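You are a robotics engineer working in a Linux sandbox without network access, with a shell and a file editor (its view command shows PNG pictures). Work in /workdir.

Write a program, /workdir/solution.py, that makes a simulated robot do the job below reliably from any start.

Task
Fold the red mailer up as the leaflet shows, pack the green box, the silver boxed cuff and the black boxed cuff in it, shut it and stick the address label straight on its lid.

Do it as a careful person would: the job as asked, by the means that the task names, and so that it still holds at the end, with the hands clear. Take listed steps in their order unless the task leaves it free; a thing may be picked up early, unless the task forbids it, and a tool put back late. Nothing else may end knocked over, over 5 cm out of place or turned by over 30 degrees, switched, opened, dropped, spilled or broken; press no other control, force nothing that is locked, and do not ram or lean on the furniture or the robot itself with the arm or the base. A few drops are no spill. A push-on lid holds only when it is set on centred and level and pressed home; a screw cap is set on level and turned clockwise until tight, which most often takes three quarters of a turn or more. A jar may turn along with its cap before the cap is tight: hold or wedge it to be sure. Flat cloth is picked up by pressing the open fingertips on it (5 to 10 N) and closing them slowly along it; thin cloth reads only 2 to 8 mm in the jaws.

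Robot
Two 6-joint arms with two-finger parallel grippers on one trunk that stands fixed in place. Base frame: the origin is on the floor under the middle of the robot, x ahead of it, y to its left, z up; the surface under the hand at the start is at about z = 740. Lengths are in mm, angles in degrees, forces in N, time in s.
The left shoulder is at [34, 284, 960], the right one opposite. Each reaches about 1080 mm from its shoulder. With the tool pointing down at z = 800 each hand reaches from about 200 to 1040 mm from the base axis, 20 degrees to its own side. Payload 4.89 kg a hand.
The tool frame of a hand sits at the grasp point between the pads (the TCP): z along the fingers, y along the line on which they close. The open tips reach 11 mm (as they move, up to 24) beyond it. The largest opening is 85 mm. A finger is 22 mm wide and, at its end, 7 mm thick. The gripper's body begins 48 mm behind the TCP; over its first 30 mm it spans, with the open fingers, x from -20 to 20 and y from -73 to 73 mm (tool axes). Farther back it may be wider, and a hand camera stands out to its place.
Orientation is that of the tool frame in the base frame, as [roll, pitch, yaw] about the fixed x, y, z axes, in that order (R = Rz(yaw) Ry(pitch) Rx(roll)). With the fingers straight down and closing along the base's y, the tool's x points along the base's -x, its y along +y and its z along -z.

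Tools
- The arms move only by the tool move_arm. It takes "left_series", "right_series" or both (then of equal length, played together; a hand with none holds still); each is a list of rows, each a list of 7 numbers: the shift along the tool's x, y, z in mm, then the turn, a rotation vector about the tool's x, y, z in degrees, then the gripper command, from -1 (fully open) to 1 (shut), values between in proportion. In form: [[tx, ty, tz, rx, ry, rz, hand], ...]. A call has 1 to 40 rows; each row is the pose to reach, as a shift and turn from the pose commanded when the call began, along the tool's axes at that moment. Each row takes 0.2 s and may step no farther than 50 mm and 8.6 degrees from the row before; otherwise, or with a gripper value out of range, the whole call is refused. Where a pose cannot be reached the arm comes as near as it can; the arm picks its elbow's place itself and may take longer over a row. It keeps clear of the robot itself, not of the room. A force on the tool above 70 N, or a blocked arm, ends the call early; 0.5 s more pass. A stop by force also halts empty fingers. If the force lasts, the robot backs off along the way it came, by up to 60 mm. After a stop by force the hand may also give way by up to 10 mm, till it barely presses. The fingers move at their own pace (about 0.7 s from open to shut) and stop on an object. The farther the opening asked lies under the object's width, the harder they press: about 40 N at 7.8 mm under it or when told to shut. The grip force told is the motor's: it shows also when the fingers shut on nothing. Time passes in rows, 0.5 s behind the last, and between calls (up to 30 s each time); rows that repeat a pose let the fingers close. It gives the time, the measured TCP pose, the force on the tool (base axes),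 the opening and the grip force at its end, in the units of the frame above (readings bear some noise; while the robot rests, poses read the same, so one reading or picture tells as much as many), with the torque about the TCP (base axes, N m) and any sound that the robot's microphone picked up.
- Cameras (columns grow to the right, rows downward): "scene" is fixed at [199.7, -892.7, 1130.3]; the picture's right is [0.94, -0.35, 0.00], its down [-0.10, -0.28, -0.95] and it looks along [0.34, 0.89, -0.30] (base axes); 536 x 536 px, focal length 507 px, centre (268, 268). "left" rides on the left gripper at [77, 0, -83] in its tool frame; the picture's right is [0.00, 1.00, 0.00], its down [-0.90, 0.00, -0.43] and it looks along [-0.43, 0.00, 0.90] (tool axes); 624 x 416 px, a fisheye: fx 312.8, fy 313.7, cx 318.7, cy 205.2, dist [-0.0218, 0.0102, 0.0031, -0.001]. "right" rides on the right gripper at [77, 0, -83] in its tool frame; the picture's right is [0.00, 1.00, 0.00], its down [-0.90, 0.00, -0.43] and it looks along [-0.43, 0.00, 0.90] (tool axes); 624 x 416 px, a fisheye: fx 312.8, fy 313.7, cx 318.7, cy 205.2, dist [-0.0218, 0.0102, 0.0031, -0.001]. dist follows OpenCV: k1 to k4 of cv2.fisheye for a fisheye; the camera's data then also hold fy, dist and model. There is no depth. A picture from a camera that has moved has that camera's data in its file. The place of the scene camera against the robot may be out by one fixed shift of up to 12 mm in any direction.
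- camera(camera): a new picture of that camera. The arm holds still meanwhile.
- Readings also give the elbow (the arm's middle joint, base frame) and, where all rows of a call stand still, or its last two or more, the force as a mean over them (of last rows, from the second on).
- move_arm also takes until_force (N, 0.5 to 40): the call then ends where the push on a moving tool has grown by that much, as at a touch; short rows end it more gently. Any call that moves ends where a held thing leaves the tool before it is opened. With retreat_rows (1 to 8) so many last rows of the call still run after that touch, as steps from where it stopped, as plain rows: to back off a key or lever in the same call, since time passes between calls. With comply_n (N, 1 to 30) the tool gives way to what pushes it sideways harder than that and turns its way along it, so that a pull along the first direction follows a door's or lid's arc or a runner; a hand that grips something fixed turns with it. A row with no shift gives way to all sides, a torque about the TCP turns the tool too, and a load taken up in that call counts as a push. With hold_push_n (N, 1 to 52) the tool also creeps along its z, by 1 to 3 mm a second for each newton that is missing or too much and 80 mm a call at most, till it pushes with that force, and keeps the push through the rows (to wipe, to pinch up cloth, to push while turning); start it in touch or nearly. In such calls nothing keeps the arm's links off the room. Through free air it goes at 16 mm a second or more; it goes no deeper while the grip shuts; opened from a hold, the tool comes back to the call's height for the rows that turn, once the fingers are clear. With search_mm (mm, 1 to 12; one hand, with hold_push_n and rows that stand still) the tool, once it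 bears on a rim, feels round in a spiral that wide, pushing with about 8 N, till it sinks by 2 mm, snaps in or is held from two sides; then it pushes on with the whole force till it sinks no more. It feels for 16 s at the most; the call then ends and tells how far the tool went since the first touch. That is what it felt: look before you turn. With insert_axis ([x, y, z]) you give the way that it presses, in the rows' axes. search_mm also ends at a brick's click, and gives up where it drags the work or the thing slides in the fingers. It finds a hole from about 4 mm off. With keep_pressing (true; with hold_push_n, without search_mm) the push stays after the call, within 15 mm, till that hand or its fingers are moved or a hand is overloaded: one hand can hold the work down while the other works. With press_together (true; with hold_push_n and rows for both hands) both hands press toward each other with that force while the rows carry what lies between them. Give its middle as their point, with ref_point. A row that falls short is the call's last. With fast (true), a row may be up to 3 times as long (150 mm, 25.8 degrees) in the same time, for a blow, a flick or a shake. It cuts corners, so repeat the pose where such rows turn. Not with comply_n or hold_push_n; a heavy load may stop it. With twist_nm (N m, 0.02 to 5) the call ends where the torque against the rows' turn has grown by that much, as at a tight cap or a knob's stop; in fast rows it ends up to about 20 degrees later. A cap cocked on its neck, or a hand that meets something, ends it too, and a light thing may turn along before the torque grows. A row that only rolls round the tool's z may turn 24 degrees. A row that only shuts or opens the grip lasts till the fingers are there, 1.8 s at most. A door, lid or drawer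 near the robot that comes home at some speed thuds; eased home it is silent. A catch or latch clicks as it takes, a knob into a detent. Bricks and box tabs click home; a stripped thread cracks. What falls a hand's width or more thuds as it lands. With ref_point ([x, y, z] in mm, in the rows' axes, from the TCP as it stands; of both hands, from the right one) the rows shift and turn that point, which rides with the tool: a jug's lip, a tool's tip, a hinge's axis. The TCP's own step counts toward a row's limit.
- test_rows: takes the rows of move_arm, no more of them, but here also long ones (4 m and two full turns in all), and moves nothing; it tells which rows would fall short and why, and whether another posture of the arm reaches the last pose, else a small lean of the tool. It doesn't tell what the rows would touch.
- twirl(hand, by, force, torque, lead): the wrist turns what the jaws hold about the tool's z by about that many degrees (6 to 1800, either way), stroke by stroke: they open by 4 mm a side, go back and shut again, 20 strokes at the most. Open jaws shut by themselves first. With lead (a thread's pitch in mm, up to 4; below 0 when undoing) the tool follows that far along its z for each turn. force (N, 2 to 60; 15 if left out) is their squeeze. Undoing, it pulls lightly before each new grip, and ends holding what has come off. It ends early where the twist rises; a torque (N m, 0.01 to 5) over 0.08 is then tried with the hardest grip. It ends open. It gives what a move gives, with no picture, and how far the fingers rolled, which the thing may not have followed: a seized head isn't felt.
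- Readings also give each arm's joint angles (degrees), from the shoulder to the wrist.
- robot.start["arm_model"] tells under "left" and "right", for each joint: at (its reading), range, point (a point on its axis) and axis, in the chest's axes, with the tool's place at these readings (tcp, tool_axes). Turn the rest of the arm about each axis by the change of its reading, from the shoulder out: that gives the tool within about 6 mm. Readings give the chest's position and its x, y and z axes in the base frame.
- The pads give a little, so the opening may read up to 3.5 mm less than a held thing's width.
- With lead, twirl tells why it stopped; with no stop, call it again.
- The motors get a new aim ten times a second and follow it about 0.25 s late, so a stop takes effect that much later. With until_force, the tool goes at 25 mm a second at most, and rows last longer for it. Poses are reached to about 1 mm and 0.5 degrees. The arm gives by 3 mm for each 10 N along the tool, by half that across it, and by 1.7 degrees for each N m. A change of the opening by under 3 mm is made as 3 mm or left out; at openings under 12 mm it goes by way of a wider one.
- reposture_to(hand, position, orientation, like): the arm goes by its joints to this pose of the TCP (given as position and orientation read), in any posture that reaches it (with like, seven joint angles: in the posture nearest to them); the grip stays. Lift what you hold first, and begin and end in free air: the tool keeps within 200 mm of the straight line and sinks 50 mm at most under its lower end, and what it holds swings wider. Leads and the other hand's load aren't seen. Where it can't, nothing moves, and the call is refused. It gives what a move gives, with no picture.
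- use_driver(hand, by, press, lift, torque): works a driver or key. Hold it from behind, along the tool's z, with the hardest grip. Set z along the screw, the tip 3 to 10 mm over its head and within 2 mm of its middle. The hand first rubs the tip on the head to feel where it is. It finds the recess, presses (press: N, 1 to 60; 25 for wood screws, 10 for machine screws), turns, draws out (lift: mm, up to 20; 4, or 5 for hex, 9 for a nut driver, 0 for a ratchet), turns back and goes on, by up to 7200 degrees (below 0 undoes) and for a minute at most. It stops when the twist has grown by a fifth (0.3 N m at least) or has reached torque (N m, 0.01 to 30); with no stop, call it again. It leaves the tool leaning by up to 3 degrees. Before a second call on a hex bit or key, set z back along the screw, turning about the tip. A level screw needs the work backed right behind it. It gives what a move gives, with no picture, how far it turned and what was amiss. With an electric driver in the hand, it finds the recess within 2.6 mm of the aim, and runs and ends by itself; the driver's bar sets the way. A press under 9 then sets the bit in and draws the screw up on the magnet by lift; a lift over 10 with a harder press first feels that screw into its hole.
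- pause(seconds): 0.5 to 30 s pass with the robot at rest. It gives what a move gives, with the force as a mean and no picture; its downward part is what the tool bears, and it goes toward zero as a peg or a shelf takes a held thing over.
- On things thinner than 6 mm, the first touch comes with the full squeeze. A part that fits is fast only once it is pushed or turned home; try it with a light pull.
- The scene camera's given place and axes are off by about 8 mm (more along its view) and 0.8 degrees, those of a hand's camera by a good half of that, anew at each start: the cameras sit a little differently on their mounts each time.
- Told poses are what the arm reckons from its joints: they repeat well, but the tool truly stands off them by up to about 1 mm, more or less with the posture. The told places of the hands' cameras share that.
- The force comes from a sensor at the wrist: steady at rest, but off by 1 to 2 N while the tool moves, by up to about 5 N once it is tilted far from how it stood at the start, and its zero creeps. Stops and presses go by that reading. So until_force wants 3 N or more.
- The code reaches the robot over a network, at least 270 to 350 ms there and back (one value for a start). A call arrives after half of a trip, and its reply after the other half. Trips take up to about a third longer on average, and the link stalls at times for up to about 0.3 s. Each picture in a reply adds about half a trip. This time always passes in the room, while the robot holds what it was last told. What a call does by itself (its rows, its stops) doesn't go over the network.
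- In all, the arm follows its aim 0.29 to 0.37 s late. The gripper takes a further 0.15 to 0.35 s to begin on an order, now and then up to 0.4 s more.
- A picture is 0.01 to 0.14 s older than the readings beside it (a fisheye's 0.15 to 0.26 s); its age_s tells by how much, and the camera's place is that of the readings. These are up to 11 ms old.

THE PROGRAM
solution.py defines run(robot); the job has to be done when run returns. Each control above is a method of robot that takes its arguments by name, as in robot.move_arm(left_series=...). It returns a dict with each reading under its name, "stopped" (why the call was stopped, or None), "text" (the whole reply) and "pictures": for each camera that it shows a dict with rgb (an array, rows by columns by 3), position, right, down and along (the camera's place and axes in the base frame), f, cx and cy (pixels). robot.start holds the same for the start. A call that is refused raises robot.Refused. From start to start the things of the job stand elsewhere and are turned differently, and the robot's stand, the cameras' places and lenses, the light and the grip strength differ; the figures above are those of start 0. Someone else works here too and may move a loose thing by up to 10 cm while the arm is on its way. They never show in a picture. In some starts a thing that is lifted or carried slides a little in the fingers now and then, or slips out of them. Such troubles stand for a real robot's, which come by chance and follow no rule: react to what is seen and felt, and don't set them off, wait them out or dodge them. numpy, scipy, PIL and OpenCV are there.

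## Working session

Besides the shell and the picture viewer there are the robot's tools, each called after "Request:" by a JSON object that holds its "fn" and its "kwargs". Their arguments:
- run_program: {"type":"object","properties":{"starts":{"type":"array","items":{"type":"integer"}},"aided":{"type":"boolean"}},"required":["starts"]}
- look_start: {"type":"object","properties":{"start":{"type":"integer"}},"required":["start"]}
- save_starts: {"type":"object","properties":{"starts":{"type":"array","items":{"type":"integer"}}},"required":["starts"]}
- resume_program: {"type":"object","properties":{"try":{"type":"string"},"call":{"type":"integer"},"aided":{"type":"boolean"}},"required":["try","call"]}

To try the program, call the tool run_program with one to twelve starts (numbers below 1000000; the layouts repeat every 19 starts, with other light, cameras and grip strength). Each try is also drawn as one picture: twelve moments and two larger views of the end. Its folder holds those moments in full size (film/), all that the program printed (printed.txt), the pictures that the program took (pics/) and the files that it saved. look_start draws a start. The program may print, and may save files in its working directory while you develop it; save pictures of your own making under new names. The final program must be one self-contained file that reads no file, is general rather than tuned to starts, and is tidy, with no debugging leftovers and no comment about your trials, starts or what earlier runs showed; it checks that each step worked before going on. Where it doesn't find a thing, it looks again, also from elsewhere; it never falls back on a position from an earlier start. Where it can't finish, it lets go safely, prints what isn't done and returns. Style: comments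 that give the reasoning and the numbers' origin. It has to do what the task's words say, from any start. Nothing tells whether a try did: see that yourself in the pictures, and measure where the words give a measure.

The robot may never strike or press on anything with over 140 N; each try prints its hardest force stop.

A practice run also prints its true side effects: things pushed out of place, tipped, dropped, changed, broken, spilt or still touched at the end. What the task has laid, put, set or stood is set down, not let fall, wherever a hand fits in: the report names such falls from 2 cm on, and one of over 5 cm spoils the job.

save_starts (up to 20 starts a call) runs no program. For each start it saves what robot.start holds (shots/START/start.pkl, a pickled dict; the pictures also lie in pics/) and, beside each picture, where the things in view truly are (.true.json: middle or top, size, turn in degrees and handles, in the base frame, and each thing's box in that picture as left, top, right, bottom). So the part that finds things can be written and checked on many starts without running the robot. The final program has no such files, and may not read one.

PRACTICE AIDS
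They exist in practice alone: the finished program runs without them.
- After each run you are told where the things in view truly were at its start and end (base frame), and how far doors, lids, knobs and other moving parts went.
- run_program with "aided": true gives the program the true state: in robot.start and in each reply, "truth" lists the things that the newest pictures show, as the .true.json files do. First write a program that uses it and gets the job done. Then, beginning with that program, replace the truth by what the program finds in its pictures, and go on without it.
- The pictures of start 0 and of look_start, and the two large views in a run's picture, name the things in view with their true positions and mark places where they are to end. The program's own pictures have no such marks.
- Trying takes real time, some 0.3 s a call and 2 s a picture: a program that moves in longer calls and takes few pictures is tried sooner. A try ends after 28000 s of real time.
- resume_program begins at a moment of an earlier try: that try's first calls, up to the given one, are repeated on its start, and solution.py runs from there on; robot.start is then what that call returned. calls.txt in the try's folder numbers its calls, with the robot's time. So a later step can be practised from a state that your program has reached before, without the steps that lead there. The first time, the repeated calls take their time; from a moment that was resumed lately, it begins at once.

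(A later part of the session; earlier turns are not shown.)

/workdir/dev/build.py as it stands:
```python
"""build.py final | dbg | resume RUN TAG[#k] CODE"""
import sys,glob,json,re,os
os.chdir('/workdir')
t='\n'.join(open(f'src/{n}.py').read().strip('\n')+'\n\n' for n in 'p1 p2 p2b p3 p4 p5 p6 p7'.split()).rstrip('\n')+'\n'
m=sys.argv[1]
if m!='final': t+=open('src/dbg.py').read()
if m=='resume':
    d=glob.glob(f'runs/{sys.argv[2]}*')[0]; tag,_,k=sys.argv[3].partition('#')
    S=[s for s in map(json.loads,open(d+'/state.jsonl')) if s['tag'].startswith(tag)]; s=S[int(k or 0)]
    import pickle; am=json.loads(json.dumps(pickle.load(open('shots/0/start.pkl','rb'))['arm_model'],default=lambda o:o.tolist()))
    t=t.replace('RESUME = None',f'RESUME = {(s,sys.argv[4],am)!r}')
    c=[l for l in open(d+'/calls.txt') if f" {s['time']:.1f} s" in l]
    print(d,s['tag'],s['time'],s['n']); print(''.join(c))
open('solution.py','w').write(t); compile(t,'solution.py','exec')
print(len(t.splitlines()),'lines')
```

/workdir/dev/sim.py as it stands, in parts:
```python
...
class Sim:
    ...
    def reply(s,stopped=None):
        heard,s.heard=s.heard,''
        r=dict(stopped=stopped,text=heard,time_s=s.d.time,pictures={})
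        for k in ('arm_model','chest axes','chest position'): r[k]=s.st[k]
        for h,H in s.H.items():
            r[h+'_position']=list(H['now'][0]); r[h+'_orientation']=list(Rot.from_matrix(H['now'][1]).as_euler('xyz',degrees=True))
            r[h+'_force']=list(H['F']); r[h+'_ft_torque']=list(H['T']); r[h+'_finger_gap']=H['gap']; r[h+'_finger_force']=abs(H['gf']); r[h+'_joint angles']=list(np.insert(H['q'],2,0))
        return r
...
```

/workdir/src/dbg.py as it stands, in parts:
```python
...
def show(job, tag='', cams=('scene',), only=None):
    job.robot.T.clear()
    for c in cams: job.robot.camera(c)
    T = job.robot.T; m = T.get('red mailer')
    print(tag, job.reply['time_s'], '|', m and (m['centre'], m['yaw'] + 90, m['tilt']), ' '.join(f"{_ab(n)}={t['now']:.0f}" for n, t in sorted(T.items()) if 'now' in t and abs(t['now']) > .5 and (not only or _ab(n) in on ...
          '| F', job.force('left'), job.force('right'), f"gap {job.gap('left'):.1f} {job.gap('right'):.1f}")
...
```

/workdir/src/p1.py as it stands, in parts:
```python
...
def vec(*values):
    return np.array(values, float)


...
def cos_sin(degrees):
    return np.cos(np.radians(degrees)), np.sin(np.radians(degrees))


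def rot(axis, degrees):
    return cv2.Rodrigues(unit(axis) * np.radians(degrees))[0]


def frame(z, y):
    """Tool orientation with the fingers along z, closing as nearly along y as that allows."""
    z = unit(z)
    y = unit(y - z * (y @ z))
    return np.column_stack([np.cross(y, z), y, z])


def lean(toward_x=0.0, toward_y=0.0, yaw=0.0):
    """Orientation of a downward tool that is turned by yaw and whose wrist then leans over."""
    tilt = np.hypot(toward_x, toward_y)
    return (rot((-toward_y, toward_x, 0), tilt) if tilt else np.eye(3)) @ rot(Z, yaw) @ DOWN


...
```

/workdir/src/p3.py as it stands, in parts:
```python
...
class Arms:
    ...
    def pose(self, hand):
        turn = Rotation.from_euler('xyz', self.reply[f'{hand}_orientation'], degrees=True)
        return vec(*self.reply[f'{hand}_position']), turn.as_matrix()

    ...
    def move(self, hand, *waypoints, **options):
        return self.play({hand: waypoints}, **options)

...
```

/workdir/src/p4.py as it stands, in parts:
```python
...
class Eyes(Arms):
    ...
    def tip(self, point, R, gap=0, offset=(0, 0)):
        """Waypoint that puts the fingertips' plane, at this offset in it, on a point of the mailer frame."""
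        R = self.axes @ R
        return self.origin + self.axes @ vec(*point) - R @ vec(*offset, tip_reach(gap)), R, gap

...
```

```bash
cd /workdir; grep -n "== fold_side" runs/089_start8/log.txt; awk '/== fold_side/{f=1} f' runs/089_start8/log.txt | cut -c1-230 | head -70
```

```text
236:== fold_side -1 t=493.9 call=278
== fold_side -1 t=493.9 call=278
  t=501.6 fold_tray/fold_side r n=2 p=[ 482.9 -400.7  913.6] F=[0.5 0.  1. ] gap=0.0    
  t=503.1 fold_tray/fold_side/hold_lid/take_tuck/rise l n=3 p=[ 483.7    6.5 1065.1] F=[-0.6 -0.4  0.5] gap=0.0    
  t=506.9 fold_tray/fold_side/hold_lid/take_tuck l n=14 p=[ 680.8 -104.8 1046. ] F=[ 0.7 -2.3  0.8] gap=85.2    
LOOK t=506.9 place=[ 504.8 -169.3    0.1] err=[0.8 1.7 0.1] tilt=0 agree=0.92 seen:  | true: fw=92 l=-17 rbe=85 rfe=85 rlw=4 tf=1
  t=509.9 fold_tray/fold_side/hold_lid/take_tuck l n=2 p=[ 655.5 -149.7  986.2] F=[ 0.8 -2.1  0.7] gap=85.2    
  t=512.0 fold_tray/fold_side/hold_lid/take_tuck l n=1 p=[ 655.5 -149.9  986.1] F=[ 0.4 -2.2  0.7] gap=20.4    
  t=513.7 fold_tray/fold_side/hold_lid/take_tuck/pinch l n=2 p=[ 655.6 -149.9  986. ] F=[ 0.7 -2.2  0.8] gap=2.7    
  t=516.6 fold_tray/fold_side/hold_lid/take_tuck l n=9 p=[ 571.2 -149.4 1002.9] F=[ 0.7 -2.   1.6] gap=3.3    
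  t=518.8 fold_tray/fold_side/hold_lid/press l n=6 p=[ 572.  -149.5 1002.6] F=[ 1.6 -1.8 19.8] gap=3.3 {'hold_push_n': 20, 'keep_pressing': True}   
LOOK t=518.8 place=[ 502.8 -168.8    0.3] err=[0.8 1.2 0.3] tilt=0 agree=0.86 seen:  | true: bw=92 l=-5 rbe=85 rfe=85 rlw=4 tf=3
  t=522.5 fold_tray/fold_side/lift_edge r n=2 p=[ 502.4 -418.2  875.4] F=[ 0.3 -0.4  0.1] gap=78.9    
  t=524.0 fold_tray/fold_side/lift_edge r n=3 p=[ 502.6 -417.8  763.5] F=[ 0.5 -0.2  0.7] gap=78.9    
  t=525.5 fold_tray/fold_side/lift_edge r n=1 p=[ 503.2 -417.8  755.8] F=[0.4 0.1 1.1] gap=78.9 {'until_force': 3} stopped in row 1 (right hand): the force on the tool changed  
  t=526.9 fold_tray/fold_side/lift_edge r n=2 p=[ 503.4 -411.9  756. ] F=[ 0.4 -0.5  0.1] gap=78.9    
  t=528.0 fold_tray/fold_side/lift_edge r n=1 p=[ 504.  -410.7  756.2] F=[ 0.2 -0.2  0.1] gap=78.9    
  t=529.0 fold_tray/fold_side/lift_edge r n=1 p=[ 503.5 -409.6  756.5] F=[ 0.2 -0.2  0.2] gap=78.9    
  t=530.1 fold_tray/fold_side/lift_edge r n=1 p=[ 503.5 -409.7  756.5] F=[ 0.4 -0.4 -0.1] gap=78.9    
  t=531.2 fold_tray/fold_side/lift_edge r n=1 p=[ 503.7 -408.   756. ] F=[ 0.5 -0.6  0.4] gap=78.9    
  t=532.3 fold_tray/fold_side/lift_edge r n=1 p=[ 503.2 -407.1  756.2] F=[ 0.6 -0.7  0. ] gap=78.9    
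  t=533.4 fold_tray/fold_side/lift_edge r n=1 p=[ 503.4 -406.7  756.4] F=[-0.9 -3.2  0.1] gap=79.5    
  t=534.5 fold_tray/fold_side/lift_edge r n=1 p=[ 503.5 -406.4  755.7] F=[-1.2 -5.5  0.2] gap=80.1    
  t=536.1 fold_tray/fold_side/lift_edge r n=3 p=[ 503.  -387.1  807.5] F=[-1.2 -5.   1.7] gap=80.4    
  t=538.4 fold_tray/fold_side/lift_edge r n=7 p=[ 503.8 -428.8  782.8] F=[ 0.7 -0.2  0.2] gap=78.9    
  t=541.7 fold_tray/fold_side r n=9 p=[ 502.1 -245.1  880. ] F=[ 0.3 -3.6  1. ] gap=45.9    
  t=544.3 fold_tray/fold_side r n=8 p=[ 503.5 -395.5  909.7] F=[ 0.1  0.1 -0.5] gap=78.9    
  t=546.6 fold_tray/fold_side r n=7 p=[ 502.7 -349.9  838.3] F=[ 0.4 -0.7 -0.7] gap=65.7    
  t=548.0 fold_tray/fold_side r n=2 p=[ 502.8 -291.   836.2] F=[-0.5 -3.4  1.5] gap=66.9    
  t=549.7 fold_tray/fold_side r n=1 p=[ 502.9 -275.3  835.3] F=[-0.8 -2.7  2.4] gap=65.7    
  t=552.2 fold_tray/fold_side r n=8 p=[ 503.6 -264.5  810.7] F=[1.3 4.8 6.1] gap=65.7    
== latch -1 t=552.2 call=311
  t=555.1 fold_tray/fold_side/latch r n=10 p=[ 503.7 -276.3  801.2] F=[0.1 6.8 7.4] gap=73.5    
!! latch(-1,): the inner wall does not go in
!! fold_side(-1,): the inner wall does not go in
  t=556.5 fold_tray/withdraw r n=2 p=[ 504.6 -277.   808.8] F=[-3.1 -4.6 22.4] gap=77.1    
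  t=558.2 fold_tray/withdraw r n=4 p=[ 503.1 -276.9  860.6] F=[ 0.8 -0.2 -0.2] gap=85.2    
  t=560.4 fold_tray/withdraw/rise r n=6 p=[ 502.7 -277.4 1064.9] F=[ 0.6 -0.1  0. ] gap=85.2    
  t=562.2 fold_tray/withdraw l n=2 p=[ 571.2 -149.3  962.4] F=[-0.2 -0.6  4.7] gap=23.1    
!! fold_tray(): the left hand cannot reach its goal
  t=564.1 withdraw l n=2 p=[ 570.7 -149.3  963.3] F=[ 0.5 -1.4  4.2] gap=43.2    
  t=565.9 withdraw l n=4 p=[ 571.  -114.8 1011. ] F=[-0.2 -2.3  0.3] gap=43.2    
  t=567.2 withdraw/rise l n=2 p=[ 571.  -115.1 1063.7] F=[-0.2 -2.6  0. ] gap=43.2    
  t=568.5 withdraw r n=2 p=[ 501.8 -278.5 1064.6] F=[ 0.9 -0.1  0.5] gap=85.2    
  t=570.2 withdraw r n=4 p=[ 501.9 -279.2 1124.2] F=[0.2 0.2 0.3] gap=85.2    
```

```bash
cd /workdir; awk '/== fold_side/{f=1} f' runs/089_start10/log.txt | cut -c1-200 | sed -n 18,45p; ls runs/089_start8/film runs/089_start8/pics | tail -30; cat dev/tile.py; sed -n 305,322p runs/089_start8/calls.txt | cut -c1-250
```

```text
  t=485.5 fold_tray/fold_side/lift_edge r n=1 p=[ 497.8 -409.2  756.1] F=[-1.1  0.8  2.2] gap=78.8    
  t=486.8 fold_tray/fold_side/lift_edge r n=1 p=[ 498.  -408.2  756.3] F=[-1.3 -1.2  0.8] gap=78.8    
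  t=488.0 fold_tray/fold_side/lift_edge r n=1 p=[ 497.8 -407.9  756.7] F=[ 0.3 -2.6  0.8] gap=79.2    
  t=489.2 fold_tray/fold_side/lift_edge r n=1 p=[ 497.7 -407.5  756.2] F=[-2.  -5.   0.7] gap=79.6    
  t=490.8 fold_tray/fold_side/lift_edge r n=3 p=[ 497.5 -387.9  807.5] F=[-1.5 -4.2  2.4] gap=79.6    
  t=493.2 fold_tray/fold_side/lift_edge r n=7 p=[ 497.9 -429.1  782.5] F=[-0.7 -0.3  1.3] gap=78.3    
  t=496.7 fold_tray/fold_side r n=9 p=[ 498.2 -245.7  880.2] F=[-0.7 -2.7  3.3] gap=45.5    
  t=499.3 fold_tray/fold_side r n=8 p=[ 497.6 -395.4  909.9] F=[-2.3  0.2  1.2] gap=78.3    
  t=501.7 fold_tray/fold_side r n=7 p=[ 497.1 -350.   838.5] F=[-0.3 -1.1  1.4] gap=66.4    
  t=503.2 fold_tray/fold_side r n=2 p=[ 497.9 -291.1  836.6] F=[-0.8 -3.1  3.7] gap=67.1    
  t=505.0 fold_tray/fold_side r n=1 p=[ 497.9 -275.6  835.6] F=[-0.3 -2.7  3.2] gap=66.0    
  t=508.4 fold_tray/fold_side r n=8 p=[ 498.2 -265.7  809.3] F=[-0.3  0.6  2.9] gap=38.5    
== latch -1 t=508.4 call=270
  t=511.4 fold_tray/fold_side/latch r n=10 p=[ 497.9 -277.8  798. ] F=[ 0.4  2.6 -0.4] gap=15.6  stopped in row 10 (right hand): the held thing left the tool  
  t=512.6 fold_tray/fold_side/latch r n=1 p=[ 497.9 -277.9  798. ] F=[ 0.7  2.5 -0.5] gap=15.6    
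  t=515.1 fold_tray/fold_side/latch r n=7 p=[ 498.  -278.5  775.2] F=[-2.1 -0.2 12.8] gap=15.6    
  t=516.7 fold_tray/fold_side/latch r n=1 p=[ 498.2 -279.5  775.1] F=[-2.4 -3.5 13.5] gap=9.2    
  t=520.9 fold_tray/fold_side/latch r n=14 p=[ 498.9 -278.5  772.7] F=[-7.7 -1.1 45.6] gap=13.6 {'hold_push_n': 45}  CLICK 
  t=522.2 fold_tray/fold_side/latch r n=1 p=[ 495.2 -279.   791.6] F=[-0.6  0.5 -0.3] gap=13.6    
  t=523.8 fold_tray/fold_side/latch r n=1 p=[ 495.1 -278.8  792.4] F=[-0.5  0.3 -0.3] gap=23.5    
  t=525.2 fold_tray/fold_side/latch/rise r n=2 p=[ 495.6 -278.8  870.1] F=[0.2 0.9 0.2] gap=23.5    
  t=526.5 fold_tray/fold_side/latch/release_lid l n=1 p=[ 568.5 -148.1 1000.4] F=[ 1.1 -0.3  7.6] gap=2.9    
  t=529.1 fold_tray/fold_side/latch/release_lid l n=2 p=[ 568.8 -147.9 1000.4] F=[0.7 1.1 0.8] gap=60.7    
  t=533.3 fold_tray/fold_side/latch/release_lid l n=16 p=[ 517.7   62.  1086.9] F=[0.5 0.  0. ] gap=0.0    
  t=534.7 fold_tray/inspect/hover/rise r n=2 p=[ 495.3 -279.7  940.1] F=[1.  0.5 1.2] gap=23.5    
  t=536.9 fold_tray/inspect/hover l n=6 p=[477.2   6.1 963.7] F=[ 0.3 -0.1 -0.1] gap=0.0    
  t=536.9 fold_tray/inspect/hover r n=6 p=[ 478.2 -344.7  964.1] F=[-0.1  1.  -0.4] gap=0.0    
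LOOK t=536.9 place=[ 496.  -164.5    1.9] err=[ 0.   1.5 -0.1] tilt=0 agree=0.93 seen: ro=90 b=90 l=-14 | true: lbe=84 lfe=86 l=-14 rbe=90 rfe=90 riw=86 row=90 rwt=94 tf=1
291_scene.json
291_scene.png
292_left.json
292_left.png
293_right.json
293_right.png
297_scene.json
297_scene.png
298_left.json
298_left.png
299_right.json
299_right.png
306_scene.json
306_scene.png
307_left.json
307_left.png
308_right.json
308_right.png
312_scene.json
312_scene.png
313_left.json
313_left.png
314_right.json
314_right.png
320_scene.json
320_scene.png
321_left.json
321_left.png
322_right.json
322_right.png
import sys,cv2,numpy as np
# usage: tile.py out ncols scale files...
out,nc,sc=sys.argv[1],int(sys.argv[2]),float(sys.argv[3])
ims=[]
for f in sys.argv[4:]:
    im=cv2.imread(f); im=cv2.resize(im,None,fx=sc,fy=sc,interpolation=cv2.INTER_CUBIC if sc>1 else cv2.INTER_AREA)
    cv2.putText(im,f.split('/')[-1],(4,14),0,0.45,(0,255,255),1); ims.append(im)
H=max(i.shape[0] for i in ims); W=max(i.shape[1] for i in ims)
nr=(len(ims)+nc-1)//nc; T=np.zeros((nr*H,nc*W,3),np.uint8)
for k,im in enumerate(ims): T[k//nc*H:k//nc*H+im.shape[0],k%nc*W:k%nc*W+im.shape[1]]=im
cv2.imwrite(out,T)
305 538.4 s move_arm
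306 541.7 s move_arm
307 544.3 s move_arm
308 546.6 s move_arm
309 548.0 s move_arm
310 549.7 s move_arm
311 552.2 s move_arm
312 555.1 s move_arm
313 556.5 s move_arm
314 558.2 s move_arm
315 560.4 s move_arm
316 562.2 s move_arm
317 564.1 s move_arm
318 565.9 s move_arm
319 567.2 s move_arm
320 568.5 s move_arm
321 570.2 s move_arm
```

View /workdir/runs/089_start8/film.png

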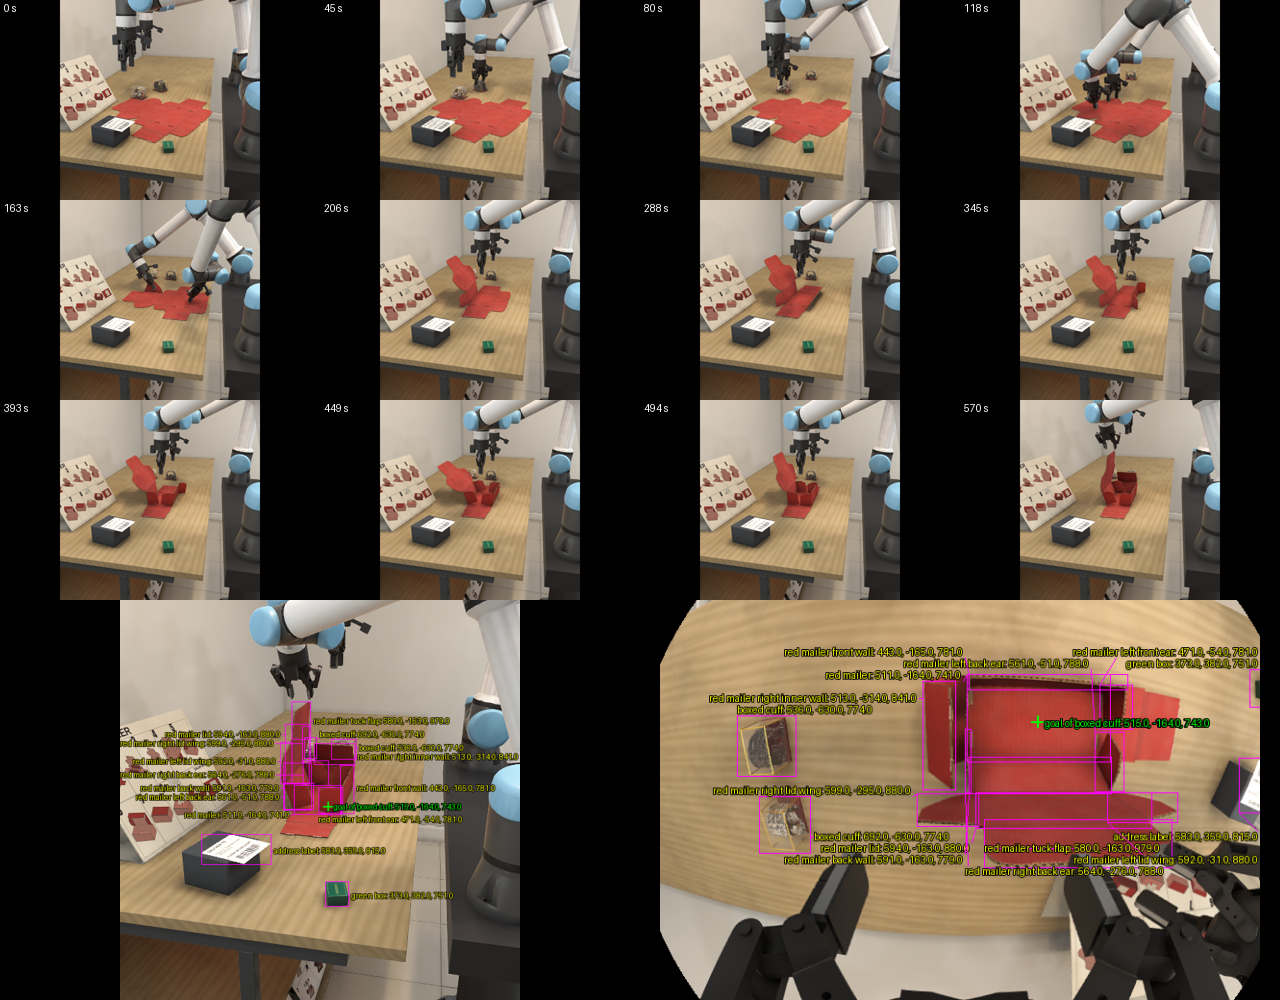

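```bash
cd /workdir; cat > /tmp/c.py <<'E'
job.place=vec(502.8,-168.8,0.3)
side=-1;hand='right'
def astride(y, height, tilt, gap):
    return job.tip((0, side * y, height), lean(0, side * tilt), gap, (0, side * gap / 2))
job.aim[hand]=astride(117, 60, 42, 64)
print(job.reply['text'])
show(job,'start',('scene','right','left'))
for k in ((62, 25, 58), (58, 12, 52), (52, 4, 46), (46, 0, 38)):
    job.move(hand, astride(116,*k))
    show(job,str(k),('scene','right','left'))
    print(job.pose('left')[0], job.reply['right_finger_force'])
E
python dev/build.py resume 089_start8 'fold_side -1' "$(cat /tmp/c.py)"
```

```text
runs/089_start8 fold_side -1 493.9 278
275 493.9 s move_arm

1769 lines
```

Request:
{"fn": "resume_program", "kwargs": {"try": "089_start8", "call": 310, "aided": true}}

```text
start 8: the program ran to its end; ended at 565 s after 20 calls; force stops 1, the hardest at 70 N; side effects: po mailer flap is still touched; po mailer right inner is still touched; picture: runs/090_start8/film.png
truly, at the start (base frame, mm): red mailer middle [398.0, 69.0, 741.0], turned -110.0 degrees; green box middle [373.0, 382.0, 751.0], turned 106.0 degrees; red mailer inside top [401.0, 67.0, 743.0], turned -110.0 degrees; boxed cuff middle [654.0, -167.0, 774.0], turned -14.0 degrees; boxed cuff middle [561.0, -337.0, 774.0], turned 150.0 degrees; address label middle [583.0, 359.0, 815.0], turned -103.0 degrees; label feeder middle [616.0, 352.0, 777.0], turned -103.0 degrees; red mailer left inner wall middle [478.0, 293.0, 741.0], turned to 0.0 degrees (shut 90.0, open 0.0); red mailer right lid wing middle [551.0, -127.0, 741.0], turned to 0.0 degrees (shut 90.0, open 0.0); red mailer left wall top middle [464.0, 253.0, 741.0], turned to 0.0 degrees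 (shut 90.0, open 0.0); red mailer left back ear middle [544.0, 165.0, 741.0], turned to 0.0 degrees (shut 90.0, open 0.0); red mailer left outer wall middle [449.0, 213.0, 741.0], turned to -0.0 degrees (shut 90.0, open 0.0); red mailer tuck flap middle [690.0, -37.0, 741.0], turned to -0.0 degrees (shut 90.0, open 0.0); red mailer lid middle [596.0, -3.0, 741.0], turned to -0.0 degrees (shut 90.0, open 0.0); red mailer right back ear middle [448.0, -99.0, 741.0], turned to 0.0 degrees (shut 90.0, open 0.0); red mailer left lid wing middle [640.0, 121.0, 741.0], turned to 0.0 degrees (shut 90.0, open 0.0)
truly, at the end (base frame, mm): red mailer middle [511.0, -169.0, 741.0], turned -89.0 degrees; green box middle [373.0, 382.0, 751.0], turned 106.0 degrees; red mailer inside top [515.0, -169.0, 743.0], turned -89.0 degrees; boxed cuff middle [692.0, -630.0, 774.0], turned 0.0 degrees; boxed cuff middle [536.0, -630.0, 774.0], turned 180.0 degrees; address label middle [583.0, 359.0, 815.0], turned -103.0 degrees; red mailer tuck flap middle [571.0, -167.0, 970.0], turned to -17.9 degrees (shut 90.0, open 0.0); red mailer right wall top middle [514.0, -284.0, 824.0], turned to 21.5 degrees (shut 90.0, open 0.0); red mailer right inner wall middle [513.0, -244.0, 821.0], turned to 79.5 degrees (shut 90.0, open 0.0); red mailer right outer wall middle [514.0, -283.0, 781.0], turned to 87.9 degrees (shut 90.0, open 0.0); red mailer right front ear middle [476.0, -280.0, 781.0], turned to 89.4 degrees (shut 90.0, open 0.0); red mailer right back ear middle [571.0, -278.0, 789.0], turned to 88.5 degrees (shut 90.0, open 0.0); red mailer lid middle [593.0, -167.0, 873.0], turned to 46.8 degrees (shut 90.0, open 0.0); red mailer front wall middle [443.0, -170.0, 781.0],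 turned to 87.8 degrees (shut 90.0, open 0.0); red mailer right lid wing middle [599.0, -299.0, 874.0], turned to -4.9 degrees (shut 90.0, open 0.0); red mailer back wall middle [596.0, -167.0, 777.0], turned to 62.3 degrees (shut 90.0, open 0.0)
truly, parts that move: red mailer left inner wall turns from 90 (shut) to 0 (open) degrees: 0 at the start, 0 to 0 on the way, -0 at the end; red mailer right lid wing turns from 90 (shut) to 0 (open) degrees: 0 at the start, -11 to 79.4 on the way, -4.9 at the end; red mailer left wall top turns from 90 (shut) to 0 (open) degrees: 0 at the start, 0 to 0.5 on the way, 0.5 at the end; red mailer left back ear turns from 90 (shut) to 0 (open) degrees: 0 at the start, -38.6 to 166.6 on the way, 86 at the end; red mailer left outer wall turns from 90 (shut) to 0 (open) degrees: -0 at the start, -0 to -0 on the way, 0 at the end; red mailer tuck flap turns from 90 (shut) to 0 (open) degrees: -0 at the start, -18 to 3.6 on the way, -17.9 at the end; red mailer lid turns from 90 (shut) to 0 (open) degrees: -0 at the start, -59 to 47.4 on the way, 46.8 at the end; red mailer right back ear turns from 90 (shut) to 0 (open) degrees: 0 at the start, -78 to 158.9 on the way, 88.5 at the end
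time_s: 549.7
left_position: [571.9, -149.0, 981.2]
left_orientation: [-179.2, -35.3, -90.3]
left_force: [1.0, 1.0, 7.6]
left_still pressing with: 20
left_ft_torque: [0.16, -0.28, -0.1]
left_finger_gap: 3.3
left_finger_force: 15.4
left_joint angles: [28.5, 29.8, 0.0, 88.0, 137.0, 59.8, 123.7]
left_elbow: [242.0, 313.1, 1329.1]
right_position: [502.8, -275.2, 835.3]
right_orientation: [137.6, 0.2, -179.6]
right_force: [-0.8, -2.7, 2.4]
right_ft_torque: [0.11, 0.07, 0.13]
right_finger_gap: 65.7
right_finger_force: 1.3
right_joint angles: [-20.0, 15.1, 0.0, 131.2, 128.9, 50.7, -26.7]
right_elbow: [167.1, -451.0, 1370.1]
right joints allow a turn about the tool's z of: [200.0, -150.0]
chest position: [-0.2, 0.0, 960.0]
chest axes: [[1.0, 0.0, 0.0002], [0.0, 1.0, -0.0001], [-0.0002, 0.0001, 1.0]]
stops so far: 1, the hardest at 70 N
start 549.7 | ([513.0, -164.0, 742.0], 0.0, 0) bw=62 fw=88 l=47 rbe=96 rfe=90 riw=14 rlw=-5 row=90 rwt=44 tf=-18 | F [1.  1.  7.6] [-0.8 -2.7  2.4] gap 3.3 65.7
(62, 25, 58) 552.7 | ([513.0, -164.0, 741.0], 0.0, 0) bw=62 fw=88 l=47 rbe=95 rfe=90 riw=48 rlw=-5 row=90 rwt=36 tf=-18 | F [ 1.2 -0.9  7.1] [ 0.3 -1.7  4.7] gap 3.3 61.2
[ 571.7 -149.1  981.1] 1.2
(58, 12, 52) 556.2 | ([513.0, -165.0, 741.0], 0.0, 0) bw=62 fw=88 l=47 rbe=89 rfe=90 riw=87 rlw=-5 row=89 rwt=17 tf=-18 | F [ 0.7 -1.2  7.6] [ 0.7  3.5 10.3] gap 3.3 58.8
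[ 571.2 -149.6  981.3] 4.5
(52, 4, 46) 558.8 | ([511.0, -169.0, 741.0], 1.0, 0) bw=62 fw=88 l=47 rbe=89 rfe=89 riw=83 rlw=-5 row=88 rwt=20 tf=-18 | F [ 1.2 -9.3  6.5] [ 1.4 10.  12.2] gap 3.3 60.9
[ 570.8 -152.2  981. ] 8.1
(46, 0, 38) 563.1 | ([511.0, -169.0, 741.0], 1.0, 0) bw=62 fw=88 l=47 rbe=88 rfe=89 riw=80 rlw=-5 row=88 rwt=22 tf=-18 | F [ 0.8 -8.1  7.4] [0.9 3.5 5.4] gap 3.3 61.5
[ 570.9 -152.1  981.1] 3.5
end 563.1 calls 20
```

```bash
cd /workdir; sed -n 280,306p runs/089_start8/calls.txt | tr '\n' ';'; cat > /tmp/c.py <<'E'
job.place=vec(502.8,-168.8,0.3)
side=-1;hand='right'
show(job,'start',('scene','right','left')); print(job.pose('left')[0])
edge=vec(0, side * 277, 0); inward=-side*Y
upright = frame(-Z, inward)
if upright[0, 0] > 0: upright = frame(-Z, -inward)
outer = -np.sign(inward @ upright[:, 1]) / 2
def at(distance, height, tilt=3.5, gap=78):
    R = rot(np.cross(Z, inward), -tilt) @ upright
    return job.tip(edge + inward * distance + Z * height, R, gap, (0, outer * gap))
def under(slope, radius, tilt=35, gap=78):
    c, s = cos_sin(slope)
    return at(164 - radius * c, radius * s, tilt, gap)
def upper(slope, radius):
    c, s = cos_sin(slope)
    return job.tip((0, side * (113 + radius * c), radius * s), lean(0, side * 45), 66, (0, -side * 36.5))
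job.aim[hand]=at(-4,7,40)
for leg in ([at(14, 7, 40), at(26, 18, 40), under(20, 135, 40), under(35, 130, 40), under(50, 125),under(65, 122), under(80, 120), under(95, 118), under(106, 113, gap=45)],
   [under(95, 118, gap=45), under(85, 122), under(65, 130), under(50, 150), under(45, 190, 40)],
   [upper(40, 165), upper(45, 125), upper(60, 118), upper(75, 116)],[upper(90, 115), upper(105, 113)]):
    job.move(hand,*leg)
    show(job,'',('scene','right','left')); print(job.pose('left')[0])
E
python dev/build.py resume 089_start8 'fold_side -1' "$(cat /tmp/c.py)"
```

```text
280 503.1 s move_arm;281 506.9 s move_arm;282 507.2 s camera;283 507.7 s camera;284 508.2 s camera;285 509.9 s move_arm;286 512.0 s move_arm;287 513.7 s move_arm;288 516.6 s move_arm;289 518.8 s move_arm;290 519.2 s camera;291 519.6 s camera;292 520.1 s camera;293 522.5 s move_arm;294 524.0 s move_arm;295 525.5 s move_arm;296 526.9 s move_arm;297 528.0 s move_arm;298 529.0 s move_arm;299 530.1 s move_arm;300 531.2 s move_arm;301 532.3 s move_arm;302 533.4 s move_arm;303 534.5 s move_arm;304 536.1 s move_arm;305 538.4 s move_arm;306 541.7 s move_arm;runs/089_start8 fold_side -1 493.9 278
275 493.9 s move_arm

1769 lines
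```

Request:
{"fn": "resume_program", "kwargs": {"try": "089_start8", "call": 305, "aided": true}}

```text
start 8: the program ran to its end; ended at 556 s after 19 calls; force stops 1, the hardest at 70 N; side effects: po mailer flap is still touched; po mailer right inner is still touched; picture: runs/091_start8/film.png
truly, at the start (base frame, mm): red mailer middle [398.0, 69.0, 741.0], turned -110.0 degrees; green box middle [373.0, 382.0, 751.0], turned 106.0 degrees; red mailer inside top [401.0, 67.0, 743.0], turned -110.0 degrees; boxed cuff middle [654.0, -167.0, 774.0], turned -14.0 degrees; boxed cuff middle [561.0, -337.0, 774.0], turned 150.0 degrees; address label middle [583.0, 359.0, 815.0], turned -103.0 degrees; label feeder middle [616.0, 352.0, 777.0], turned -103.0 degrees; red mailer left inner wall middle [478.0, 293.0, 741.0], turned to 0.0 degrees (shut 90.0, open 0.0); red mailer right lid wing middle [551.0, -127.0, 741.0], turned to 0.0 degrees (shut 90.0, open 0.0); red mailer left wall top middle [464.0, 253.0, 741.0], turned to 0.0 degrees (shut 90.0, open 0.0); red mailer left back ear middle [544.0, 165.0, 741.0], turned to 0.0 degrees (shut 90.0, open 0.0); red mailer left outer wall middle [449.0, 213.0, 741.0], turned to -0.0 degrees (shut 90.0, open 0.0); red mailer tuck flap middle [690.0, -37.0, 741.0], turned to -0.0 degrees (shut 90.0, open 0.0); red mailer lid middle [596.0, -3.0, 741.0], turned to -0.0 degrees (shut 90.0, open 0.0); red mailer right back ear middle [448.0, -99.0, 741.0], turned to 0.0 degrees (shut 90.0, open 0.0); red mailer left lid wing middle [640.0, 121.0, 741.0], turned to 0.0 degrees (shut 90.0, open 0.0)
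truly, at the end (base frame, mm): red mailer middle [513.0, -164.0, 742.0], turned -90.0 degrees; green box middle [373.0, 382.0, 751.0], turned 106.0 degrees; red mailer inside top [517.0, -164.0, 744.0], turned -90.0 degrees; boxed cuff middle [692.0, -630.0, 774.0], turned 0.0 degrees; boxed cuff middle [536.0, -630.0, 774.0], turned 180.0 degrees; address label middle [583.0, 359.0, 815.0], turned -103.0 degrees; red mailer tuck flap middle [572.0, -164.0, 969.0], turned to -18.2 degrees (shut 90.0, open 0.0); red mailer right wall top middle [515.0, -275.0, 824.0], turned to 30.6 degrees (shut 90.0, open 0.0); red mailer right inner wall middle [515.0, -248.0, 856.0], turned to 11.0 degrees (shut 90.0, open 0.0); red mailer right outer wall middle [514.0, -277.0, 782.0], turned to 90.3 degrees (shut 90.0, open 0.0); red mailer right front ear middle [477.0, -274.0, 782.0], turned to 90.2 degrees (shut 90.0, open 0.0); red mailer right back ear middle [572.0, -272.0, 789.0], turned to 93.9 degrees (shut 90.0, open 0.0); red mailer right lid wing middle [598.0, -296.0, 873.0], turned to -4.7 degrees (shut 90.0, open 0.0); red mailer lid middle [595.0, -164.0, 872.0], turned to 47.9 degrees (shut 90.0, open 0.0); red mailer front wall middle [445.0, -165.0, 782.0], turned to 87.9 degrees (shut 90.0, open 0.0); red mailer left lid wing middle [594.0, -32.0, 872.0], turned to 0.0 degrees (shut 90.0, open 0.0)
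truly, parts that move: red mailer left inner wall turns from 90 (shut) to 0 (open) degrees: 0 at the start, 0 to 0 on the way, -0 at the end; red mailer right lid wing turns from 90 (shut) to 0 (open) degrees: 0 at the start, -11 to 79.4 on the way, -4.7 at the end; red mailer left wall top turns from 90 (shut) to 0 (open) degrees: 0 at the start, 0 to 0.5 on the way, 0.5 at the end; red mailer left back ear turns from 90 (shut) to 0 (open) degrees: 0 at the start, -38.6 to 166.6 on the way, 86 at the end; red mailer left outer wall turns from 90 (shut) to 0 (open) degrees: -0 at the start, -0 to -0 on the way, 0 at the end; red mailer tuck flap turns from 90 (shut) to 0 (open) degrees: -0 at the start, -18.2 to 3.6 on the way, -18.2 at the end; red mailer lid turns from 90 (shut) to 0 (open) degrees: -0 at the start, -59 to 47.9 on the way, 47.9 at the end; red mailer right back ear turns from 90 (shut) to 0 (open) degrees: 0 at the start, -78 to 158.9 on the way, 93.9 at the end
start 538.4 | ([502.0, -170.0, 741.0], 0.0, 0) bw=92 l=-5 rbe=85 rfe=85 riw=4 rlw=4 rwt=4 tf=4 | F [ 1.1 -0.7 20.1] [ 0.7 -0.2  0.2] gap 2.7 78.9
[ 572.2 -149.4 1002.3]
 543.2 | ([514.0, -163.0, 741.0], 0.0, 0) bw=64 fw=89 l=45 rbe=94 rfe=90 riw=11 rlw=-5 row=90 rwt=31 tf=-17 | F [ 0.1  1.9 14.1] [ 1.2 -3.1  2. ] gap 3.3 46.5
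[ 572.3 -148.4  993. ]
 547.3 | ([513.0, -164.0, 743.0], 0.0, 1) bw=63 l=47 rbe=85 rfe=85 riw=2 rlw=-5 row=46 rwt=13 tf=-18 | F [0.8 1.2 9.6] [ 0.7  0.  -0.3] gap 3.3 78.3
[ 571.7 -149.   981.6]
 551.2 | ([513.0, -164.0, 743.0], 1.0, 1) fw=88 l=48 rbe=85 rfe=88 riw=2 rlw=-5 row=70 rwt=13 tf=-18 | F [ 1.2 -1.7  7.3] [ 0.4 -0.9 -0.6] gap 3.3 65.7
[ 571.5 -149.5  981.1]
 554.0 | ([513.0, -164.0, 742.0], 0.0, 1) fw=88 l=48 rbe=94 rfe=90 riw=11 rlw=-5 row=90 rwt=31 tf=-18 | F [ 1.4 -1.6  7.5] [-1.1 -2.5  1.1] gap 3.3 66.3
[ 571.9 -149.5  980.9]
end 554.0 calls 19
```

```bash
cd /workdir; grep -n "class Blank" -A62 src/p2.py | head -120; for d in runs/089_start*; do echo $d $(awk '/== fold_side/{f=1} /== pack/{f=0} f' $d/log.txt | grep -A1 "hold_lid/press" | grep LOOK | sed 's/.*true://' | tr '\n' '|'); done
```

```text
runs/089_start10 bw=92 l=-6 rbe=83 rfe=86 rlw=3 tf=4| lbe=84 lfe=86 l=-2 rwt=94 tf=2|
runs/089_start11 bw=92 l=-6 rbe=83 rfe=89 rlw=3 tf=4| lbe=85 lfe=86 l=-3 rlw=1 rwt=94 tf=2|
runs/089_start12 bw=92 llw=1 l=-5 rbe=83 rfe=86 rlw=3 tf=3| bw=91 lbe=86 lfe=85 llw=1 l=-3 rlw=1 rwt=94 tf=3|
runs/089_start13 bw=92 l=-4 rbe=82 rfe=85 rlw=2 tf=3| bw=91 lbe=86 lfe=85 l=-3 rlw=1 rwt=93 tf=2|
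runs/089_start15 bw=92 l=-5 rbe=84 rfe=86 rlw=2 tf=3| lbe=85 lfe=86 l=-3 rwt=94 tf=2|
runs/089_start16 bw=92 lbe=84 l=-5 rbe=82 rfe=86 rlw=4 tf=3| bw=91 lbe=84 lfe=86 l=-4 rlw=-1 tf=3|
runs/089_start17 bw=92 l=-5 rbe=82 rfe=86 rlw=2 tf=4| lbe=85 lfe=86 l=-3 rlw=-1 rwt=94 tf=2|
runs/089_start18 bw=92 lbe=85 l=-5 rbe=82 rfe=86 rlw=2 tf=4| bw=91 lbe=84 lfe=86 l=-3 rwt=94 tf=3|
runs/089_start3 bw=92 l=-5 rbe=81 rfe=87 rlw=2 tf=4| bw=91 lbe=83 lfe=86 l=-4 rlw=-1 rwt=94 tf=3|
runs/089_start4 bw=92 l=-5 rbe=82 rfe=86 rlw=2 tf=3| lbe=85 lfe=86 l=-4 rwt=94 tf=3|
runs/089_start6 bw=92 lbe=84 l=-5 rbe=82 rfe=86 rlw=2 tf=4| bw=91 lbe=84 lfe=85 l=-3 rwt=94 tf=2|
runs/089_start8 bw=92 l=-5 rbe=85 rfe=85 rlw=4 tf=3|
```

```bash
cd /workdir; sed -n 1,135p src/p2.py
```

```text
# ------------------------------------------------------------------------------------------ models

class Prism:
    """A convex outline with a thickness. Its sides show its colour unless they are cut card."""

    def __init__(self, outline, low, high, cut=lambda middle: False, spacing=6.0):
        a = np.array(outline, float)
        b = np.roll(a, -1, 0)
        out = (b - a)[:, ::-1] * (1, -1) / np.linalg.norm(b - a, axis=1)[:, None]
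        out *= np.sign(np.sum(out * (a - a.mean(0)), 1))[:, None]
        self.normals = np.vstack([Z, -Z, np.column_stack([out, np.zeros(len(a))])])
        self.offsets = np.r_[high, -low, np.sum(out * a, 1)]
        self.coloured = np.array([True, True] + [not cut(m) for m in (a + b) / 2])
        edges = [(vec(*p, z), vec(*q, z)) for p, q in zip(a, b) for z in (low, high)]
        edges += [(vec(*p, low), vec(*p, high)) for p in a]
        # Evenly spaced points on the edges, and the edge's direction at each.
        spread = [(p + (q - p) * (k + 0.5) / n, unit(q - p)) for p, q in edges
                  for n in [int(np.linalg.norm(q - p) / spacing)] for k in range(n)]
        self.points, self.along = map(np.array, zip(*spread))
        # A coarse grid of points within, for the wide search.
        grid = np.stack(np.meshgrid(*[np.arange(u + 2 * spacing, v, 4 * spacing)
                                      for u, v in zip(a.min(0), a.max(0))]), -1).reshape(-1, 2)
        grid = grid[(grid @ out.T < self.offsets[2:]).all(1)]
        self.within = np.column_stack([grid, np.full(len(grid), (low + high) / 2)])

    def hit(self, origin, rays):
        """Distance at which each ray enters (inf for a miss), and whether it meets colour there."""
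        closing = self.normals @ rays.T
        t = (self.offsets - self.normals @ origin)[:, None] / np.where(closing == 0, 1e-9, closing)
        entry = np.where(closing < 0, t, -np.inf)
        near, far = entry.max(0), np.where(closing >= 0, t, np.inf).min(0)
        return np.where((near < far) & (near > 0), near, np.inf), self.coloured[entry.argmax(0)]


def rectangle(x0, x1, y0, y1):
    return [(x0, y0), (x1, y0), (x1, y1), (x0, y1)]


def blank():
    """The die-cut blank lying flat, as measured: name -> (parent, point on crease, axis, outline).

    A positive turn about the axis folds a panel the way the leaflet shows, 90 degrees being home.
    """
    tuck = [(275, 97), (325, 97), (336.3, 93.6), (343.6, 86), (346.4, 75)]
    panels = {
        'floor': (None, None, None, rectangle(-66.5, 66.5, -113, 113)),
        'front': ('floor', (-66.5, 0), Y, rectangle(-146, -66.5, -110, 110)),
        'back': ('floor', (66.5, 0), -Y, rectangle(66.5, 145.5, -110, 110)),
        'lid': ('back', (145.5, 0), -Y, rectangle(145.5, 275, -102, 102)),
        'tuck': ('lid', (275, 0), -Y, tuck + [(x, -y) for x, y in tuck[::-1]]),
    }
    ear = [(70.5, 110), (143, 110), (141.3, 146.5), (127.5, 172), (70.5, 172)]
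    wing = [(148, 102), (267.7, 102), (243, 171), (201.5, 171), (174.5, 151.4), (157.6, 132), (151, 119)]
    for side, name in HAND.items():
        for part, parent, crease, outline in (
                ('front ear', 'front', 110, [(-x, y) for x, y in ear]),
                ('back ear', 'back', 110, ear),
                ('wing', 'lid', 102, wing),
                ('outer', 'floor', 113, rectangle(-67.5, 67.5, 113, 192)),
                ('rim', f'{name} outer', 192, rectangle(-63, 63, 192, 199)),
                ('inner', f'{name} rim', 199, [(-63, 199), (63, 199), (60.7, 276), (-60.7, 276)])):
            panels[f'{name} {part}'] = (parent, (0, side * crease), side * X,
                                        [(x, side * y) for x, y in outline])
    return panels


class Model:
    """A thing that stands on the table. Its state is x, y, yaw and then the angles of its creases."""

    def __init__(self, colour, prisms, black_hides=True):
        """black_hides: an edge against black is taken for a gripper's and not for the thing's own."""
        self.colour, self.prisms, self.black_hides = colour, prisms, black_hides

    def places(self, state):
        """Rotation and offset of each prism in the base frame."""
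        return [(rot(Z, state[2]), vec(*state[:2], TABLE))] * len(self.prisms)


class Mailer(Model):
    def __init__(self, colour):
        self.panels = blank()
        self.creases = list(self.panels)[1:]
        prisms = []
        for name, (_, _, _, outline) in self.panels.items():
            folds = [(vec(*point), axis) for other, (parent, point, axis, _) in self.panels.items()
                     if parent and name in (other, parent)]
            prisms.append(Prism(outline, -1.5, 1.5, lambda middle: all(
                abs((middle - point) @ axis[1::-1]) > 0.1 for point, axis in folds)))
        super().__init__(colour, prisms)

    def places(self, state):
        at = {'floor': (rot(Z, state[2]), vec(*state[:2], TABLE + 1.5))}
        for name, angle in zip(self.creases, state[3:]):
            parent, point, axis, _ = self.panels[name]
            (R, offset), turn, point = at[parent], rot(axis, angle), vec(*point, 0)
            at[name] = R @ turn, offset + R @ (point - turn @ point)
        return list(at.values())


# Colour tests. Each is positive on its colour and negative elsewhere, whatever the brightness.
# Red against green is 0.35 or more on the card and under 0.15 on the wood and on cut edges.

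WOOD_TINT = vec(1.2, 1, 0.73)       # the table's mean colour in neutral light


def contrast(rgb, a, b):
    return (rgb[..., a] - rgb[..., b]) / (rgb[..., a] + rgb[..., b] + 20)


def red(rgb):
    return contrast(rgb, 0, 1) - 0.26


def green(rgb):
    """Glare can bleach the box to as much red as green; wood always has more red."""
    return np.minimum(contrast(rgb, 1, 0) + 0.015, contrast(rgb, 1, 2) - 0.03)


def white(rgb):
    return np.minimum((rgb.min(-1) - 150) / 255, 0.08 - np.abs(contrast(rgb, 0, 2)))


def wood(rgb):
    return np.minimum(0.14 - np.abs(contrast(rgb, 0, 2) - 0.28), 0.2 - contrast(rgb, 0, 1))


def black(rgb):
    """The grippers: dark and without colour."""
    return np.minimum((95 - rgb.max(-1)) / 255, 0.12 - np.maximum(abs(contrast(rgb, 0, 1)), abs(contrast(rgb, 0, 2))))


def block(length, width, low, high):
    return Prism(rectangle(-length / 2, length / 2, -width / 2, width / 2), low, high, spacing=3.0)
```

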